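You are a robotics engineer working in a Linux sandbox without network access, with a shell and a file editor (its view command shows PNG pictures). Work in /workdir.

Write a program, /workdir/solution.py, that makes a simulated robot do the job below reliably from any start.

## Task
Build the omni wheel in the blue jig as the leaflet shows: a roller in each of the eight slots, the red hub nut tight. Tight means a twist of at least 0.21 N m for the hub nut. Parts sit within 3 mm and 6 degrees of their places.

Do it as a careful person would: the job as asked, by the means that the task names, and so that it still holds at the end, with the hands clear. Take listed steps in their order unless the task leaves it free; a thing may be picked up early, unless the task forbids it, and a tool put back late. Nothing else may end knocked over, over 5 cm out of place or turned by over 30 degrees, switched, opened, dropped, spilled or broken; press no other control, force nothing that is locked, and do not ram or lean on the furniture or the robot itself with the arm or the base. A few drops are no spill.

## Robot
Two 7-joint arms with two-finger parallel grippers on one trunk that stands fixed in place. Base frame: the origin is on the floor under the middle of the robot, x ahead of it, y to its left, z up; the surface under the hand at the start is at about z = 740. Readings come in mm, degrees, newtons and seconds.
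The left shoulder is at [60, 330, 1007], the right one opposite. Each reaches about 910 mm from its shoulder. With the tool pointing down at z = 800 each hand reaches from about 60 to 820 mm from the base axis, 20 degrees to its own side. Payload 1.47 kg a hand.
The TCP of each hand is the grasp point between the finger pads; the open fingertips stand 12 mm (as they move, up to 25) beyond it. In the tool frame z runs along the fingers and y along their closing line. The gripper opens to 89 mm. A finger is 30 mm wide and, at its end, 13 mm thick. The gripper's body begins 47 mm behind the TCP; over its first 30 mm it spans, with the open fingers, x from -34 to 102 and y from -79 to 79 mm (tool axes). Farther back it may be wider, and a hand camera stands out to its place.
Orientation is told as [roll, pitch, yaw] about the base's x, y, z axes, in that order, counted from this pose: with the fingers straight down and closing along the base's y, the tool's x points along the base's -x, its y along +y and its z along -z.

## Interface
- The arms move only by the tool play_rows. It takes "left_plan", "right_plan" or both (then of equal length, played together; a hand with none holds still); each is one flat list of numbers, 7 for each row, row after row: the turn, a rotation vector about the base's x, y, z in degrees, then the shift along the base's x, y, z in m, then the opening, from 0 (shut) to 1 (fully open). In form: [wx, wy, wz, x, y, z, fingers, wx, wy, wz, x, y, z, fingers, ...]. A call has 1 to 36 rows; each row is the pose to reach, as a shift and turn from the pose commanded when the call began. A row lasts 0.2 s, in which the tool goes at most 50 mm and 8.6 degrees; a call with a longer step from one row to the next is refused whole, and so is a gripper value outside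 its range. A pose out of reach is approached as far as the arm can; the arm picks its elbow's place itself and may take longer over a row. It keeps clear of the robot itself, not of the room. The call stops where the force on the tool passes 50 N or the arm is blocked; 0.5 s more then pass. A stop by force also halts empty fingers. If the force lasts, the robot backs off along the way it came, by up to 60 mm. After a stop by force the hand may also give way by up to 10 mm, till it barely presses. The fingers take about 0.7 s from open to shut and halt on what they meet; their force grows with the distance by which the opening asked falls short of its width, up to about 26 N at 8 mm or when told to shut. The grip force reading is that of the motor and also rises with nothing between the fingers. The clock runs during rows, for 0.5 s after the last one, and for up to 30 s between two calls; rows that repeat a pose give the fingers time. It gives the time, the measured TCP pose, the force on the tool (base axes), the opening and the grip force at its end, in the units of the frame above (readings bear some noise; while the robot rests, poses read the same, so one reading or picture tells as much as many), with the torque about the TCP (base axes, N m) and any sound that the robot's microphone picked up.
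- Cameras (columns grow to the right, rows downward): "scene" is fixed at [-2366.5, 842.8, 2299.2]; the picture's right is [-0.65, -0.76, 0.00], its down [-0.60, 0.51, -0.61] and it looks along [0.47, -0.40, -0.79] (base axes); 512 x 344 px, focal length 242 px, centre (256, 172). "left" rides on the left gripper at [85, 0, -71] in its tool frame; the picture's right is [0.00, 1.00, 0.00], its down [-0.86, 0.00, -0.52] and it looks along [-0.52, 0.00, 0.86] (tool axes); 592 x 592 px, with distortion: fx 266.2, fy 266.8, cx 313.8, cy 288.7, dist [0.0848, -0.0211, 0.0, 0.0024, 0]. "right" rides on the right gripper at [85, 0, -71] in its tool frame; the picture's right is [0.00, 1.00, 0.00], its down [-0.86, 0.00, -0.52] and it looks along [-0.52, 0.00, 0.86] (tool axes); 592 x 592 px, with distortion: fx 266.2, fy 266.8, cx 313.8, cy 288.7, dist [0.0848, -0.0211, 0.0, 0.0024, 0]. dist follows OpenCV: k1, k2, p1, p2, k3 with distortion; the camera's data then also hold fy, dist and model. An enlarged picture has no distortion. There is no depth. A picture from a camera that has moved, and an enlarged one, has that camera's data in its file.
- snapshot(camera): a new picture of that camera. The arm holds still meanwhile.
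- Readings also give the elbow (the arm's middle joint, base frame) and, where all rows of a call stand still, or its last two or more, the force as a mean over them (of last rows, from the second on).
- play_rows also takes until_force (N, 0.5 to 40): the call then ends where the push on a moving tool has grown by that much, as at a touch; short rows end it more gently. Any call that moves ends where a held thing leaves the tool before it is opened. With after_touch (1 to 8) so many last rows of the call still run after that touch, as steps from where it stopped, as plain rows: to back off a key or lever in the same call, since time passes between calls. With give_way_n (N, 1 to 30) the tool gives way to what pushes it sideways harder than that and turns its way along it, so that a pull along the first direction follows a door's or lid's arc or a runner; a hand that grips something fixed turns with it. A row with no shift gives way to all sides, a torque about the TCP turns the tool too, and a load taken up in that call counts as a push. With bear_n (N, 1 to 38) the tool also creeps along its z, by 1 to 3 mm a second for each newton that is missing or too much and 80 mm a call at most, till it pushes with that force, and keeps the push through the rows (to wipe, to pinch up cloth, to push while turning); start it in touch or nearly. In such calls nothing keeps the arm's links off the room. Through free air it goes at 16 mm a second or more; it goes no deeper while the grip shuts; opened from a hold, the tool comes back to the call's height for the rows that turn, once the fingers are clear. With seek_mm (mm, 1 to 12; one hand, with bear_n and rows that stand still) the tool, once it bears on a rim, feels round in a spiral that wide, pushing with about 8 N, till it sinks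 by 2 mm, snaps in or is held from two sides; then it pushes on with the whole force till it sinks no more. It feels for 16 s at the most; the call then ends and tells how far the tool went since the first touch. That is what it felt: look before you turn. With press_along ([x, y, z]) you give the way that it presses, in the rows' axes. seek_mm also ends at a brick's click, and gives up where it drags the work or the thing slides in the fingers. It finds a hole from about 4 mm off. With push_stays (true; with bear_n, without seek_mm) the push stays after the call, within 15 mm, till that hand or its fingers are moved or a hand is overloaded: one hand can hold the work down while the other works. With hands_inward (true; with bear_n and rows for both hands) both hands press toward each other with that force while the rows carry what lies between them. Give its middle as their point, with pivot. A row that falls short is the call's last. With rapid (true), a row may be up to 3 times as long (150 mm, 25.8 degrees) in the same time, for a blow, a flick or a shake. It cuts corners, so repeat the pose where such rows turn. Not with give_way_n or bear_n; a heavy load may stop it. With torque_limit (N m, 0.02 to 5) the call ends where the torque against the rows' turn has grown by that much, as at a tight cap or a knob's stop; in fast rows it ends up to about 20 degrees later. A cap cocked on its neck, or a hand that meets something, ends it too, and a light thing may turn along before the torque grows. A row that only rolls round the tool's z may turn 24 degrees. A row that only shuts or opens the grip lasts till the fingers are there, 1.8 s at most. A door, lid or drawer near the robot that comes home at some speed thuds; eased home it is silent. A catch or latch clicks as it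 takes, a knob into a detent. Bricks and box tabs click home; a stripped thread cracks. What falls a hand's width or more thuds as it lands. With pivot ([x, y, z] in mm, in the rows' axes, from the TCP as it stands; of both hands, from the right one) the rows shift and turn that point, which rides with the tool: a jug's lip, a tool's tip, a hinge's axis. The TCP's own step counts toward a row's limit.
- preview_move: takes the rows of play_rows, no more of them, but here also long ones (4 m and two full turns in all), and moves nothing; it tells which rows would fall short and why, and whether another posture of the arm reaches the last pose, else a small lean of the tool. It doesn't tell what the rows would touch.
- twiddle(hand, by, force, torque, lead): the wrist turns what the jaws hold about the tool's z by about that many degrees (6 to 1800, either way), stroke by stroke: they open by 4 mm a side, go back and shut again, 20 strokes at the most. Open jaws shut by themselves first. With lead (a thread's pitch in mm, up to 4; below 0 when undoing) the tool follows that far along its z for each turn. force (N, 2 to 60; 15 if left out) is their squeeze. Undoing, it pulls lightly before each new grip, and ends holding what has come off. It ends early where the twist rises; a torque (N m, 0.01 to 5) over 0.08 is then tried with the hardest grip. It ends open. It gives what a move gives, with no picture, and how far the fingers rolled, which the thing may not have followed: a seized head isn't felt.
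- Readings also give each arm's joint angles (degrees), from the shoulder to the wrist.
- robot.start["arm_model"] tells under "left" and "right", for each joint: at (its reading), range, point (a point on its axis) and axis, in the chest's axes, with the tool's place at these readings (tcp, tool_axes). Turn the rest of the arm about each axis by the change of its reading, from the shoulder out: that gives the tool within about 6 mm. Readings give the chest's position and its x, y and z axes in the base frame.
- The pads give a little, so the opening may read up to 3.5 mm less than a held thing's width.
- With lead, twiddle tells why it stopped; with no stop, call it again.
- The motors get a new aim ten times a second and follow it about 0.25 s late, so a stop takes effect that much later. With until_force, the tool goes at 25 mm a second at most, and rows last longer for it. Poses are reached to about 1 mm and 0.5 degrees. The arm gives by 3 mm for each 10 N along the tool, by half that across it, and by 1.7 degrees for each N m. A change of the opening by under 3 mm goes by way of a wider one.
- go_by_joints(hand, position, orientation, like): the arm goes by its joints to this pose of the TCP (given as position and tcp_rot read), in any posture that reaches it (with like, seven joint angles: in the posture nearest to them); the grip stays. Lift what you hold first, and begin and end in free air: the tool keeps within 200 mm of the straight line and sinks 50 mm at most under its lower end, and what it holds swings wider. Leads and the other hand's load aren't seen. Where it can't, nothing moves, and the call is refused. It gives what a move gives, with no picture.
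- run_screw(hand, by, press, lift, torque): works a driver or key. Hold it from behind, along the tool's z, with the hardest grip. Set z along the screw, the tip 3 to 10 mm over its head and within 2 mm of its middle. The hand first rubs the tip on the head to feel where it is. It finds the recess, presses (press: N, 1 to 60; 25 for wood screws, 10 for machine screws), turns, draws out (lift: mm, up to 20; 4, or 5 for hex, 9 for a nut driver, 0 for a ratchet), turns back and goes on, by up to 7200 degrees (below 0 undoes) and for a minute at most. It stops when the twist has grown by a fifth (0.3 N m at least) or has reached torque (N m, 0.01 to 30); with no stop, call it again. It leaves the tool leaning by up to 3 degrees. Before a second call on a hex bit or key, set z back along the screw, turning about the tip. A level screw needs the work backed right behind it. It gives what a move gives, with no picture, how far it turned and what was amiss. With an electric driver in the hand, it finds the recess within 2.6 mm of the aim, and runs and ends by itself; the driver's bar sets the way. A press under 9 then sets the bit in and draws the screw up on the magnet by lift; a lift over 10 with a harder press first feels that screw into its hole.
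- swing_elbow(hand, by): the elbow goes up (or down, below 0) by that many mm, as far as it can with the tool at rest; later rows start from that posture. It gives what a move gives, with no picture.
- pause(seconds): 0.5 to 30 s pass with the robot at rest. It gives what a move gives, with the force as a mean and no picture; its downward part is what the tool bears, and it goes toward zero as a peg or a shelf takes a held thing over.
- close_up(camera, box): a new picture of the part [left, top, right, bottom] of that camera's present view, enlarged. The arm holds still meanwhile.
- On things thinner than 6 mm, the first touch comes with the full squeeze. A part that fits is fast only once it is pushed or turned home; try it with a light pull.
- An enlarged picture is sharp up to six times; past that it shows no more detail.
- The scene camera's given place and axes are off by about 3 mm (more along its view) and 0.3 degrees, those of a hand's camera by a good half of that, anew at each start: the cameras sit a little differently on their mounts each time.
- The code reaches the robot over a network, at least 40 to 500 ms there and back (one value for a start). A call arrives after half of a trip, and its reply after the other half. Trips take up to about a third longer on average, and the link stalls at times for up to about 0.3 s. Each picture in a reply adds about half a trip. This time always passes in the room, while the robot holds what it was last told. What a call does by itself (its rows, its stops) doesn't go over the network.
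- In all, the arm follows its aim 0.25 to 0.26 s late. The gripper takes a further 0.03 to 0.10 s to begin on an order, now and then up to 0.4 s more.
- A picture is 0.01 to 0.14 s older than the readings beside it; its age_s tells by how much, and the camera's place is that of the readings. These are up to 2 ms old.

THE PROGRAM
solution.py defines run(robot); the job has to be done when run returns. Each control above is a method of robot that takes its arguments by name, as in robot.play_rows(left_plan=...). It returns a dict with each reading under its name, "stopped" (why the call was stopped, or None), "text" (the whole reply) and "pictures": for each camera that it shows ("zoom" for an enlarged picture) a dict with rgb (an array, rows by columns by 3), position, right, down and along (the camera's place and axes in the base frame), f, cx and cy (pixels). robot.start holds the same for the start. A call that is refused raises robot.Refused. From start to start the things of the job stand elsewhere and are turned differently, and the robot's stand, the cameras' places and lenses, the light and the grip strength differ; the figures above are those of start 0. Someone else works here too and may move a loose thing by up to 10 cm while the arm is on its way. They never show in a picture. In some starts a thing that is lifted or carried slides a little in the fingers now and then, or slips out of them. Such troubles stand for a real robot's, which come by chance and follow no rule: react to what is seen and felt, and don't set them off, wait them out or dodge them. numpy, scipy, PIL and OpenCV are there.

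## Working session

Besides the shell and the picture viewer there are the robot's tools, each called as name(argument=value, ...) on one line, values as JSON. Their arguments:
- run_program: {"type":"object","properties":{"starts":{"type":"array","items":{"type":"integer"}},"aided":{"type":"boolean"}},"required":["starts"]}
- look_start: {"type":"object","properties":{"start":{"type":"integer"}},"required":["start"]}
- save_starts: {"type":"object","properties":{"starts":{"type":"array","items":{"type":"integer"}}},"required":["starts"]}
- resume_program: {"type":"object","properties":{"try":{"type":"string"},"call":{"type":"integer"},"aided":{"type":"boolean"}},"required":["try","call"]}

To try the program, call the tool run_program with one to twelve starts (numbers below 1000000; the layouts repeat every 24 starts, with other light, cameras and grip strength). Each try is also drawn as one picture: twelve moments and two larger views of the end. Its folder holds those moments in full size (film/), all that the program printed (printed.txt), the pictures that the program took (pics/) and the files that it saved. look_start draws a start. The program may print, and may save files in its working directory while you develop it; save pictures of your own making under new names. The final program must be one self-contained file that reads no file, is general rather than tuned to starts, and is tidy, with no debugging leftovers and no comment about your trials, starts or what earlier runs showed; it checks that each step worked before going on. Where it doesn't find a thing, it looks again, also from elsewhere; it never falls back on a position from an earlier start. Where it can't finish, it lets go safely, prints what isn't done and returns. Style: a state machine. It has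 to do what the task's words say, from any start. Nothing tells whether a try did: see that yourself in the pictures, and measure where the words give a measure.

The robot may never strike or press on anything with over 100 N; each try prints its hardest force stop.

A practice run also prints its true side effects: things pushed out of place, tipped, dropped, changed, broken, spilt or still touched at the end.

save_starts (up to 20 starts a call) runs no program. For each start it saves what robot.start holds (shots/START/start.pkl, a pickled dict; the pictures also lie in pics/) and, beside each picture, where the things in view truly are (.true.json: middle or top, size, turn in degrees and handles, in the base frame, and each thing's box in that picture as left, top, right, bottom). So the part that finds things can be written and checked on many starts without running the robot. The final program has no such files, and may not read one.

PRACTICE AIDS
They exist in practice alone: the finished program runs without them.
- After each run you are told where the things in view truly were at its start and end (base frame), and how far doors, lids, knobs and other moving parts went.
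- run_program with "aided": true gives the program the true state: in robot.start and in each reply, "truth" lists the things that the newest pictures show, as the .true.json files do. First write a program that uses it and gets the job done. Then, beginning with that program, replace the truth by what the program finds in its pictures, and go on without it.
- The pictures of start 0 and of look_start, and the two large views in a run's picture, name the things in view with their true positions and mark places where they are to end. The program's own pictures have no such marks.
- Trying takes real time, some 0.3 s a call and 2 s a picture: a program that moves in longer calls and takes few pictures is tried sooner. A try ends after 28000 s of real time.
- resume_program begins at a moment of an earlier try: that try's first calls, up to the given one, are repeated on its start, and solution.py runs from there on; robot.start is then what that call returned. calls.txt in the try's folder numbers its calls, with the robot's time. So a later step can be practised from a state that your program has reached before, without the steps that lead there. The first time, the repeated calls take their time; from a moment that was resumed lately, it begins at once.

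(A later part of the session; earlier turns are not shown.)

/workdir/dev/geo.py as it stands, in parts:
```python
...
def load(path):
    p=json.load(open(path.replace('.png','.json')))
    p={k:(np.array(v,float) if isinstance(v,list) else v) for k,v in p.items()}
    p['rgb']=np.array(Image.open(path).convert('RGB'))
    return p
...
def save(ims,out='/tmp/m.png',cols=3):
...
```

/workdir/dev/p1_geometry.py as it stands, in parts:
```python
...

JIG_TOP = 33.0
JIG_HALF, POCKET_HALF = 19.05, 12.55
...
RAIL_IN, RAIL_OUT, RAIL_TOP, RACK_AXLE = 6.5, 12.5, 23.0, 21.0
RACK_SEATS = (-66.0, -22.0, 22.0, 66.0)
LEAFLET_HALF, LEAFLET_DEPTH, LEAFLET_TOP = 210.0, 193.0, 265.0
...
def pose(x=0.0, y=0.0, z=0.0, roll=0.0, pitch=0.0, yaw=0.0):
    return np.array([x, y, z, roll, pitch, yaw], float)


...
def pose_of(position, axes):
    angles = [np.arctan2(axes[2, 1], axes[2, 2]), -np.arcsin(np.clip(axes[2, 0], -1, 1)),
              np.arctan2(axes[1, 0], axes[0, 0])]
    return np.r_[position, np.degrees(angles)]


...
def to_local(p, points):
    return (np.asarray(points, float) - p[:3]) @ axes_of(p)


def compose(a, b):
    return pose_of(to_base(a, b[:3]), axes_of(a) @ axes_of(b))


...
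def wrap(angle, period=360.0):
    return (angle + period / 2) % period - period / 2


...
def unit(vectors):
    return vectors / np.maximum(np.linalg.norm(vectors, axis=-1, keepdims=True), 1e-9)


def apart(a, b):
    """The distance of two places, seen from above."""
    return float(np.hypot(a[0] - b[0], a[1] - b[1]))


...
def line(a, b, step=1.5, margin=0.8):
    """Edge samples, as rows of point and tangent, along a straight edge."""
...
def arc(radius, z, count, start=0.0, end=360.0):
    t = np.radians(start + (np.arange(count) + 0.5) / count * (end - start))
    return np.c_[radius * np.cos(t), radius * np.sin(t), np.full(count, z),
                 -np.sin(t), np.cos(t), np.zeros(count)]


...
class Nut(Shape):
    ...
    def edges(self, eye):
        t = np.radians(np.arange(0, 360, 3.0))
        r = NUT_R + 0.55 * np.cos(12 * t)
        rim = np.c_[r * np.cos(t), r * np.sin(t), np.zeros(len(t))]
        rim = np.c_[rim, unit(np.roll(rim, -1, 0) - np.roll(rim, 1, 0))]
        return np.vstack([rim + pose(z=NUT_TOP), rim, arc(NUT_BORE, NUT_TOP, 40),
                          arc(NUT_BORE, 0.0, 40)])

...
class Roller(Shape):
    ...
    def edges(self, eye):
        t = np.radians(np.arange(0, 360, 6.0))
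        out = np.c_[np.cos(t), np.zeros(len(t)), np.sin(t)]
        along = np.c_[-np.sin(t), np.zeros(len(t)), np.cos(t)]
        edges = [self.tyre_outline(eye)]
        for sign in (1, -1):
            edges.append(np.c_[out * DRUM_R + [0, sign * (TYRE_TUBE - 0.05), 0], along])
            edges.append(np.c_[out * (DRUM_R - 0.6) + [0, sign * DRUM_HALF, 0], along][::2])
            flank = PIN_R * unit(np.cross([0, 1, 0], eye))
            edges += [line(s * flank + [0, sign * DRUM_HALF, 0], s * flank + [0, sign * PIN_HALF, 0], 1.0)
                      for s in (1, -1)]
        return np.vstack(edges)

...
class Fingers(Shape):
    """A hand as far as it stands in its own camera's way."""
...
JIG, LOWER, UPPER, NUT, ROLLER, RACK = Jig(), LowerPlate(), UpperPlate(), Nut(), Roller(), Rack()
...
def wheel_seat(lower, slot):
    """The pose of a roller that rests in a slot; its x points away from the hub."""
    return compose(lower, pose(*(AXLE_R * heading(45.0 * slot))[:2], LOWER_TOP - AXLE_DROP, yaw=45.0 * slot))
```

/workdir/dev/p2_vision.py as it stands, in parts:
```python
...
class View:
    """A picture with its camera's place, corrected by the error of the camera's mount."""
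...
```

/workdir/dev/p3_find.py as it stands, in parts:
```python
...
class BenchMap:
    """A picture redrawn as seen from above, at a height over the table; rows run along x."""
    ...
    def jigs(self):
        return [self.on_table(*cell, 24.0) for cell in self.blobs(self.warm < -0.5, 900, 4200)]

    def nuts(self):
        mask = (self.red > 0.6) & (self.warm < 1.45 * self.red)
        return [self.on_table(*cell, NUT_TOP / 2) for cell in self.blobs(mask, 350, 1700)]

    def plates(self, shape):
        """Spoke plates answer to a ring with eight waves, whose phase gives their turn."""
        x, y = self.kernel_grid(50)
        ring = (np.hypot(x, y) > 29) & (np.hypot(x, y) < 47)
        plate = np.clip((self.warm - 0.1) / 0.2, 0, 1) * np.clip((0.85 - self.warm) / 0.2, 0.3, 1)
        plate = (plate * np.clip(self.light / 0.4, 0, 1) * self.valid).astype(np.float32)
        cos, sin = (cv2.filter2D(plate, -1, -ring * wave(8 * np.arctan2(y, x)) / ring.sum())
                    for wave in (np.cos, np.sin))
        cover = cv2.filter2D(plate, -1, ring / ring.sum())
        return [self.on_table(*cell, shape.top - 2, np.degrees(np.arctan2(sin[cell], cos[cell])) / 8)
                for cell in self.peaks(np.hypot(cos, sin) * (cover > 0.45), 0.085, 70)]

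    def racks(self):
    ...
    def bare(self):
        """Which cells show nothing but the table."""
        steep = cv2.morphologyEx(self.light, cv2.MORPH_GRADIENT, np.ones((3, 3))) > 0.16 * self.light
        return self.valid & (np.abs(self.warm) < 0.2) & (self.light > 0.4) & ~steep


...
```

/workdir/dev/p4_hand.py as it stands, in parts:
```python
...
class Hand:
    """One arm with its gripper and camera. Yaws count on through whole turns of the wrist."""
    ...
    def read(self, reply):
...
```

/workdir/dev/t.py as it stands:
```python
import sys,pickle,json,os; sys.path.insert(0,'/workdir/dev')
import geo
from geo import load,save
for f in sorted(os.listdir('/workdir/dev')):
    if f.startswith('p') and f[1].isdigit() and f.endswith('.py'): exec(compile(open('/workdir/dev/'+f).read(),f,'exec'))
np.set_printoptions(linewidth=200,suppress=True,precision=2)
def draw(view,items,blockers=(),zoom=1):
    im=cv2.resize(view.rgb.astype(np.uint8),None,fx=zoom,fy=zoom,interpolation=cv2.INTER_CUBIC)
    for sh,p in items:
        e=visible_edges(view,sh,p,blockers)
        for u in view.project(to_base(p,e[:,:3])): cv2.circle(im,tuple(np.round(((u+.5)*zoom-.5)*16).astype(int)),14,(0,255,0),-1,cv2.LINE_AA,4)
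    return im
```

View /tmp/m.png

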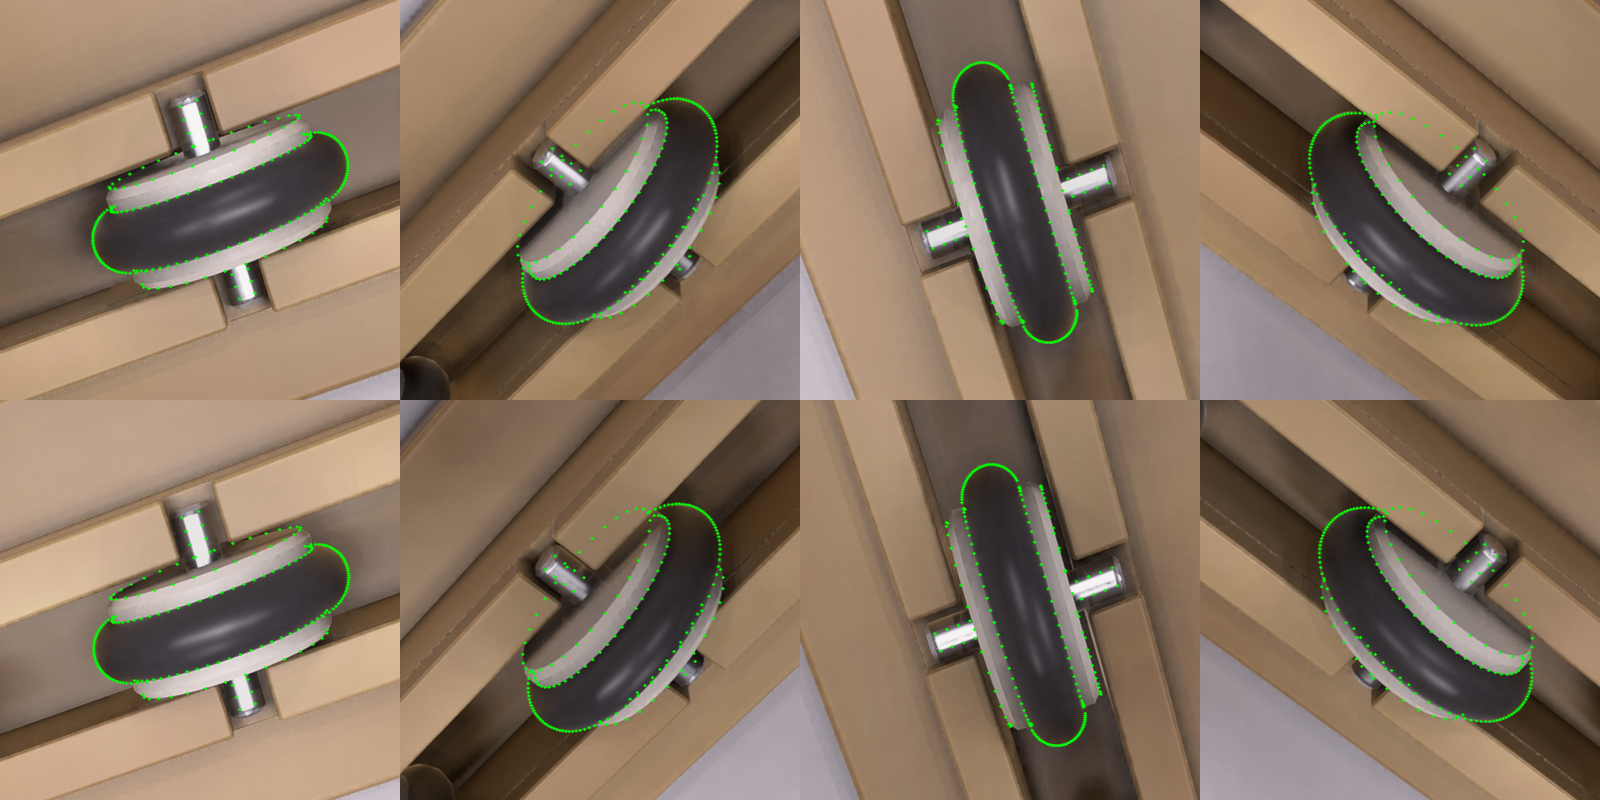

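```bash
cd /workdir; python - <<'E'
import re
s=open('dev/p1_geometry.py').read()
a=s.index('JIG_TOP = 33.0'); b=s.index('RACK_SEATS =')
s=s[:a]+'''JIG_TOP, JIG_HALF, POCKET_HALF = 34.0, 19.0, 12.54
PLATE_R, SLOT_HALF, SLOT_ROOT = 49.85, 6.0, 26.85
AXLE_R, AXLE_DROP, NOTCH_HALF, NOTCH_END = 42.0, 2.0, 2.44, 11.3
FOOT, LOWER_TOP, STUD_TOP = 11.7, 23.0, 52.0
UPPER_TOP, HUB_TOP, HUB_R, HUB_BORE = 6.0, 16.0, 15.5, 8.3
NUT_TOP, NUT_R, NUT_BORE = 13.0, 15.4, 6.4
TYRE_RING, TYRE_TUBE, DRUM_R, DRUM_HALF, PIN_R, PIN_HALF = 10.85, 3.0, 10.9, 5.0, 1.6, 10.5
RACK_HALF, RACK_SIDE, RACK_BASE = 92.0, 26.0, 5.0
RAIL_IN, RAIL_OUT, RAIL_TOP, RACK_AXLE = 6.1, 11.8, 22.8, 21.0
'''+s[b:]
s=s.replace('''            flank = PIN_R * unit(np.cross([0, 1, 0], eye))
            edges += [line(s * flank + [0, sign * DRUM_HALF, 0], s * flank + [0, sign * PIN_HALF, 0], 1.0)
                      for s in (1, -1)]
''','')
s=s.replace("return np.vstack([rim + pose(z=NUT_TOP), rim, arc(NUT_BORE, NUT_TOP, 40),\n                          arc(NUT_BORE, 0.0, 40)])","return np.vstack([rim + pose(z=NUT_TOP), rim + pose(z=1.0), arc(NUT_BORE, NUT_TOP, 40),\n                          arc(NUT_BORE, 1.0, 40)])")
open('dev/p1_geometry.py','w').write(s)
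E
cat > /tmp/l.py <<'E'
exec(open('/workdir/dev/t.py').read())
L={}
for s in range(24):
    T={}
    for c in ('scene','left','right'):
        for t in json.load(open(f'shots/{s}/pics/000_{c}.true.json'))['things']:
            T[(t['name'],tuple(t['centre']))]=t
    L[s]=list(T.values())
pickle.dump(L,open('dev/layouts.pkl','wb'))
sh={'l':np.array([60,330,1007.]),'r':np.array([60,-330,1007.])}
def slack(p,h):
    x,y,z=to_local(p,sh[h]); return 648.8-np.hypot(np.hypot(x,y)-76,z-246.8)
def hand(S,pitch,roll,a=0,d=4.5):
    return compose(compose(compose(S,pose(roll=roll)),pose(pitch=pitch)),pose(-a,0,25.3+d))
for s in range(24):
    out=[]
    for t in L[s]:
        if t['name']!='wheel roller': continue
        S=pose(*t['centre'],yaw=t['yaw']+90); o=''
        for h in 'rl':
            need=None
            for roll,pitch in [(0,0),(0,8),(2,8),(2,15),(4,15),(4,20),(6,20),(6,25),(8,25),(10,25),(12,25)]:
                if max(slack(hand(S,a*pitch,b*roll),h) for a in (1,-1) for b in (1,-1))>5: need=(roll,pitch); break
            o+= '-' if need is None else ('0' if need==(0,0) else f'{need[0]}/{need[1]}')
            o+= '|' if h=='r' else ''
        out.append(o)
    print(s,out,[(t['name'][:5],t['centre'][:2]) for t in L[s] if t['name'] in('roller rack',)])
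E
python /tmp/l.py
```

```text
0 ['0|0', '0|0', '0|0/8', '0|2/15', '0|2/15', '0|4/20', '0|10/25', '0|-'] [('rolle', [546.0, -189.0]), ('rolle', [681.0, -191.0])]
1 ['0|8/25', '0|-', '0|-', '0|-', '0|-', '0|-', '0|-', '0|-'] [('rolle', [566.0, -338.0]), ('rolle', [696.0, -345.0])]
2 ['0|0', '0|0/8', '0|2/15', '0|6/20', '0|4/20', '0|8/25', '0|-', '0|-'] [('rolle', [581.0, -211.0]), ('rolle', [729.0, -177.0])]
3 ['0|12/25', '0|-', '0|-', '0|-', '0|-', '0|-', '0|-', '0|-'] [('rolle', [588.0, -335.0]), ('rolle', [750.0, -421.0])]
4 ['0|4/15', '0|6/25', '0|-', '0|-', '0/8|12/25', '0|-', '0|-', '0|-'] [('rolle', [650.0, -237.0])]
5 ['0|0', '0|0', '0|0/8', '0|2/15', '0|-', '0|-', '0|-', '0|-'] [('rolle', [531.0, -200.0]), ('rolle', [689.0, -297.0])]
6 ['0|10/25', '0|-', '0|-', '0|-', '0|6/25', '0|-', '0|-', '0/8|-'] [('rolle', [638.0, -309.0])]
7 ['0|2/15', '0|6/20', '0|-', '0|-', '2/15|-', '0/8|-', '0|-', '0|-'] [('rolle', [556.0, -326.0])]
8 ['0|12/25', '0|-', '0|-', '0|-', '0|-', '0|-', '0|-', '0|-'] [('rolle', [619.0, -272.0])]
9 ['0|0', '0|0/8', '0|2/15', '0|6/25', '2/15|-', '0/8|-', '0|-', '0|-'] [('rolle', [601.0, -198.0])]
10 ['0|-', '0|-', '0|-', '0|-', '2/8|-', '0|-', '0|-', '0|-'] [('rolle', [610.0, -349.0])]
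11 ['0|0/8', '0|2/15', '0|4/20', '0|12/25', '0|-', '0|-', '0|-', '0|-'] [('rolle', [554.0, -274.0]), ('rolle', [684.0, -314.0])]
12 ['0|0', '0|0', '0|0', '0|0/8', '0/8|-', '0|-', '0|-', '0|-'] []
13 ['0|4/20', '0|8/25', '0|-', '0|-', '0|10/25', '0|-', '0|-', '0|-'] [('rolle', [604.0, -287.0]), ('rolle', [700.0, -241.0])]
14 ['0|4/20', '0|10/25', '0|-', '0|-', '0|-', '0|-', '0/8|-', '2/8|-'] [('rolle', [614.0, -309.0]), ('rolle', [774.0, -278.0])]
15 ['0|4/20', '0|6/25', '0|-', '0|-', '0|-', '0|-', '0|-', '0|-'] [('rolle', [621.0, -267.0]), ('rolle', [736.0, -264.0])]
16 ['0|2/15', '0|4/20', '0|6/25', '0|-', '0|-', '0|-', '0|-', '0|-'] [('rolle', [623.0, -224.0]), ('rolle', [730.0, -250.0])]
17 ['0|12/25', '0|-', '0|-', '0|-', '0|-', '0|-', '0|-', '0|-'] [('rolle', [632.0, -283.0]), ('rolle', [769.0, -260.0])]
18 ['0|12/25', '0|-', '0|-', '0|-', '2/8|-', '0|-', '0|-', '0|-'] [('rolle', [565.0, -350.0])]
19 ['0|0', '0|0', '0|0', '0|0', '0/8|10/25', '0|10/25', '0|10/25', '0|10/25'] [('rolle', [554.0, 20.0])]
20 ['0|0', '0|0/8', '0|2/15', '0|6/25', '0|8/25', '0|-', '0|-', '0|-'] [('rolle', [585.0, -217.0]), ('rolle', [711.0, -189.0])]
21 ['0|0', '0|0', '0|0/8', '0|2/15', '0|-', '0|-', '0|-', '0/8|-'] [('rolle', [531.0, -207.0]), ('rolle', [756.0, -285.0])]
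22 ['0|-', '0|-', '0|-', '0|-', '0/8|-', '0|-', '0|-', '0|-'] [('rolle', [629.0, -379.0]), ('rolle', [753.0, -308.0])]
23 ['0|0', '0|0/8', '0|2/15', '0|6/25', '0|-', '0|-', '0|-', '0/8|-'] [('rolle', [583.0, -227.0])]
```

```bash
cd /workdir; cat >> /tmp/l.py <<'E'
print()
for y in (-150,0,15,50,100,150):
    out=[]
    for k in range(8):
        S=wheel_seat(pose(680,y,762),k); o=''
        for h in 'rl':
            need=None
            for roll,pitch in [(0,0),(0,8),(0,15),(2,8),(2,15),(2,20),(3,20),(4,15),(4,20),(6,20),(6,25),(8,25),(10,25),(12,25)]:
                if max(slack(hand(S,a*pitch,b*roll),h) for a in (1,-1) for b in (1,-1))>5: need=(roll,pitch); break
            o+= '-' if need is None else ('0' if need==(0,0) else f'{need[0]}/{need[1]}')
            o+= '|' if h=='r' else ''
        out.append(o)
    print(y,out)
for s in range(24):
    print(s,[(t['name'][:5],[int(v) for v in t['centre'][:2]]) for t in L[s] if t['name'] not in('roller rack','wheel roller')])
E
python /tmp/l.py | tail -n 31
```

```text
-150 ['0|6/25', '0|-', '0|2/15', '0|0/8', '0|0/15', '0|-', '0|8/25', '0|6/25']
0 ['0/8|0/8', '0/8|0', '0/8|0', '0|0', '0|0', '0|0', '0|0/8', '0|0/8']
15 ['0/8|0/8', '0/8|0', '0/8|0', '0|0', '0|0', '0|0', '0|0', '0/8|0/8']
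50 ['0/15|0/8', '0/15|0', '0/15|0', '0/8|0', '0|0', '0|0', '0|0', '2/15|0/8']
100 ['2/20|0', '2/20|0', '3/20|0', '6/20|0', '0/8|0', '0|0', '0/8|0', '6/25|0']
150 ['6/25|0', '6/25|0', '8/25|0', '-|0', '0/15|0', '0/8|0', '2/15|0', '-|0']
0 [('lower', [581, -4]), ('upper', [581, 156]), ('hub n', [717, 331]), ('leafl', [968, -79])]
1 [('lower', [592, 6]), ('upper', [632, 226]), ('hub n', [740, 43])]
2 [('lower', [569, 221]), ('upper', [551, 35]), ('hub n', [742, 308])]
3 [('lower', [638, -67]), ('upper', [802, -72])]
4 [('lower', [552, -59]), ('upper', [617, 130])]
5 [('lower', [579, 19]), ('upper', [618, 206]), ('hub n', [613, 327])]
6 [('lower', [604, -56]), ('upper', [651, 181]), ('hub n', [804, 24]), ('orang', [714, 339])]
7 [('lower', [590, -54]), ('upper', [593, 113]), ('hub n', [722, 192])]
8 [('lower', [594, 0]), ('upper', [580, 192]), ('hub n', [835, 277])]
9 [('lower', [764, 253]), ('upper', [560, 98]), ('hub n', [706, 151]), ('orang', [693, 402]), ('ball ', [693, 402])]
10 [('lower', [562, -58]), ('upper', [716, -6]), ('hub n', [738, 123])]
11 [('lower', [591, 125]), ('upper', [777, 9]), ('hub n', [570, -127])]
12 [('lower', [583, 310]), ('upper', [562, 106])]
13 [('lower', [617, 91]), ('upper', [583, 272]), ('hub n', [743, 263])]
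14 [('lower', [600, -126]), ('upper', [719, 71]), ('hub n', [556, 204])]
15 [('lower', [591, -22]), ('upper', [641, 267]), ('hub n', [652, 132])]
16 [('lower', [802, -38]), ('upper', [616, 214]), ('hub n', [602, 339])]
17 [('lower', [590, 159]), ('upper', [802, 163]), ('hub n', [570, 254])]
18 [('lower', [564, 114]), ('upper', [705, 93]), ('hub n', [571, 320])]
19 [('lower', [740, 254]), ('upper', [657, 494]), ('hub n', [582, 216])]
20 [('lower', [616, 200]), ('upper', [783, 199]), ('hub n', [645, 343])]
21 [('lower', [812, -38]), ('upper', [598, 29]), ('hub n', [706, 207]), ('orang', [704, 291]), ('ball ', [704, 291])]
22 [('lower', [790, -109]), ('upper', [761, 76]), ('hub n', [588, 173]), ('orang', [746, 244]), ('ball ', [746, 244])]
23 [('lower', [597, -11]), ('upper', [797, -105]), ('hub n', [780, 86])]
```

```bash
cd /workdir; cat > /tmp/d.py <<'E'
exec(open('/workdir/dev/t.py').read())
import time
def check(s,reps):
    T={}
    for r in reps:
        for t in r['truth']: T[(t['name'],tuple(t['centre']))]=t
    out={}
    maps=[]
    for r,h in zip(reps,('left','right')):
        hp=pose(620,230 if h=='left' else -230,1020)
        pic=r['pictures'][h]; v=View(pic)
        ax=v.axes[:,[1,0,2]]
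        # hand pose from camera
        A=v.axes@np.array([[0,1,0],[.857,0,-.515],[.515,0,-.857]])
        cam=np.array([[0,1,0],[0.857,0,-0.515],[0.515,0,-0.857]]); cam[1]=np.cross(cam[2],cam[0])
        A=v.axes@cam
        hp=pose_of(v.eye-A@Hand.EYE,A)
        v.blockers=[(Fingers(89),hp)]
        m=BenchMap(v,10.); maps.append(m)
        for k,c in (('jig',m.jigs()),('nut',m.nuts()),('plate',m.plates(UPPER)),('rack',m.racks())):
            out.setdefault(k,[]).extend((h[0],p) for p in c)
    names={'nut':['hub nut'],'plate':['lower spoke plate','upper spoke plate'],'rack':['roller rack']}
    line=f'{s}: jig '+str([(h,int(p[0]),int(p[1])) for h,p in out['jig']])
    for k,ns in names.items():
        ts=[t for t in T.values() if t['name'] in ns]; used=set(); line+=f' | {k}'
        for t in ts:
            hit=[(i,h,p) for i,(h,p) in enumerate(out[k]) if apart(p,t['centre'])<25]
            used|={i for i,_,_ in hit}
            line+=' '+(','.join(f"{h}{apart(p,t['centre']):.0f}"+('' if k=='nut' else f"/{wrap(p[5]-t['yaw'],45 if k=='plate' else 180):.0f}") for i,h,p in hit) or 'MISS')
        line+=' false'+str([(h,int(p[0]),int(p[1])) for i,(h,p) in enumerate(out[k]) if i not in used])
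    print(line); return maps
t=time.time()
for s in range(12):
    maps=check(s,pickle.load(open(f'runs/006_start{s}/survey.pkl','rb')))
print(time.time()-t)
save([np.clip(m.rgb*m.valid[...,None],0,255).astype(np.uint8) for m in maps]+[(m.bare()*255).astype(np.uint8) for m in maps],cols=2)
E
python /tmp/d.py
```

```text
Traceback (most recent call last):
  File "/tmp/d.py", line 34, in <module>
    maps=check(s,pickle.load(open(f'runs/006_start{s}/survey.pkl','rb')))
  File "/tmp/d.py", line 20, in check
    for k,c in (('jig',m.jigs()),('nut',m.nuts()),('plate',m.plates(UPPER)),('rack',m.racks())):
                                                           ~~~~~~~~^^^^^^^
  File "p3_find.py", line 65, in plates
  File "p3_find.py", line 65, in <genexpr>
TypeError: The numpy boolean negative, the `-` operator, is not supported, use the `~` operator or the logical_not function instead.
```

View /tmp/m.png

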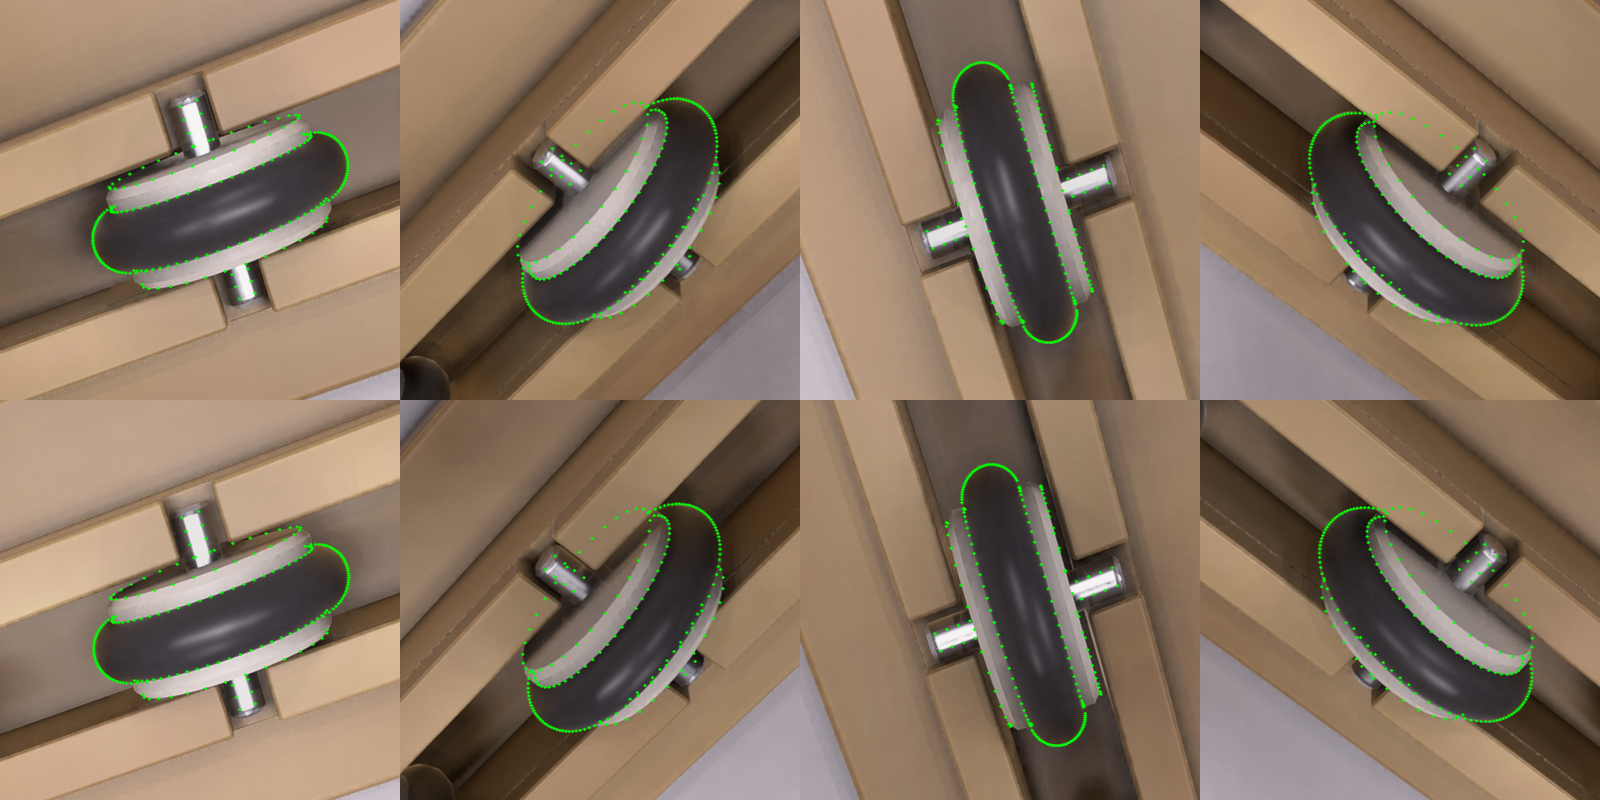

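```bash
cd /workdir; sed -i 's/-ring \* wave(8 \* np.arctan2(y, x)) \/ ring.sum()/-wave(8 * np.arctan2(y, x)) * ring \/ ring.sum()/' dev/p3_find.py; python /tmp/d.py
```

```text
0: jig [('l', 678, 49)] | nut l1 false[('l', 936, 6), ('r', 943, 92)] | plate MISS MISS false[('r', 1016, -212), ('r', 1016, -26)] | rack r1/-1 MISS false[('r', 656, 9), ('r', 1004, -193)]
1: jig [('r', 681, -99)] | nut l1,r3 false[('l', 878, -7), ('l', 983, -98), ('r', 873, -257), ('r', 881, 76), ('r', 951, -54), ('r', 991, 89)] | plate MISS l2/-0 false[('r', 929, -61), ('r', 890, -248), ('r', 613, -51), ('r', 578, -371)] | rack r3/-1 r4/-1 false[('r', 886, -294)]
2: jig [('l', 680, -1), ('r', 680, 3)] | nut l2 false[] | plate MISS MISS false[] | rack MISS r2/1 false[]
3: jig [('r', 682, -149)] | nut l4 false[('r', 998, -203)] | plate r11/1 l4/1,r4/0 false[('l', 1016, 0), ('r', 988, -195), ('r', 733, -94)] | rack r0/1 r2/0 false[]
4: jig [('l', 676, 0), ('r', 682, -1)] | nut l4 false[('l', 923, 56), ('r', 1000, -179)] | plate MISS l4/-0 false[('l', 662, 71), ('r', 1016, 21), ('r', 990, -165), ('r', 686, -234), ('r', 629, -31)] | rack r1/0 r1/1 false[]
5: jig [('l', 679, -41), ('r', 680, -47)] | nut l0 false[('l', 1007, -14), ('r', 946, -253)] | plate MISS l2/-0 false[('l', 639, -13), ('r', 931, -242), ('r', 1016, -175)] | rack MISS r3/-1 false[('l', 1010, -107), ('r', 946, -69)]
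6: jig [('l', 680, -38), ('r', 682, -49)] | nut l1,r5 false[] | plate r10/1 l1/-0 false[('l', 1016, -103), ('r', 658, -332), ('r', 749, -124)] | rack r2/1 r1/0 false[('r', 1008, 23)]
7: jig [('r', 680, -97)] | nut l2 false[] | plate r11/-0 MISS false[('r', 988, -155)] | rack r2/-1 r5/0 false[('r', 1010, -8), ('r', 1010, -181)]
8: jig [('l', 683, -43), ('r', 678, -51)] | nut l5 false[('r', 975, -286)] | plate MISS l4/-1 false[('r', 961, -275)] | rack r4/-1 r6/-1 false[]
9: jig [('l', 681, 50), ('r', 980, -419)] | nut l2 false[('l', 973, -114), ('l', 993, 214), ('r', 968, -40)] | plate l13/1 MISS false[('l', 639, 94), ('l', 1016, -76), ('r', 951, -39), ('r', 1016, 0)] | rack MISS r6/0 false[('r', 688, 11), ('r', 1010, 85)]
10: jig [('r', 680, -150)] | nut l4 false[('r', 969, -214)] | plate MISS l2/-0,r1/0 false[('r', 955, -206), ('r', 703, -81)] | rack r2/2 r2/1 false[]
11: jig [('r', 680, -147)] | nut r4 false[('r', 970, -302), ('r', 991, 39)] | plate l5/0 l4/-0,r4/-0 false[('r', 955, -307), ('r', 674, -189), ('r', 1016, -263), ('r', 924, 15)] | rack MISS r3/0 false[]
47.58829307556152
```

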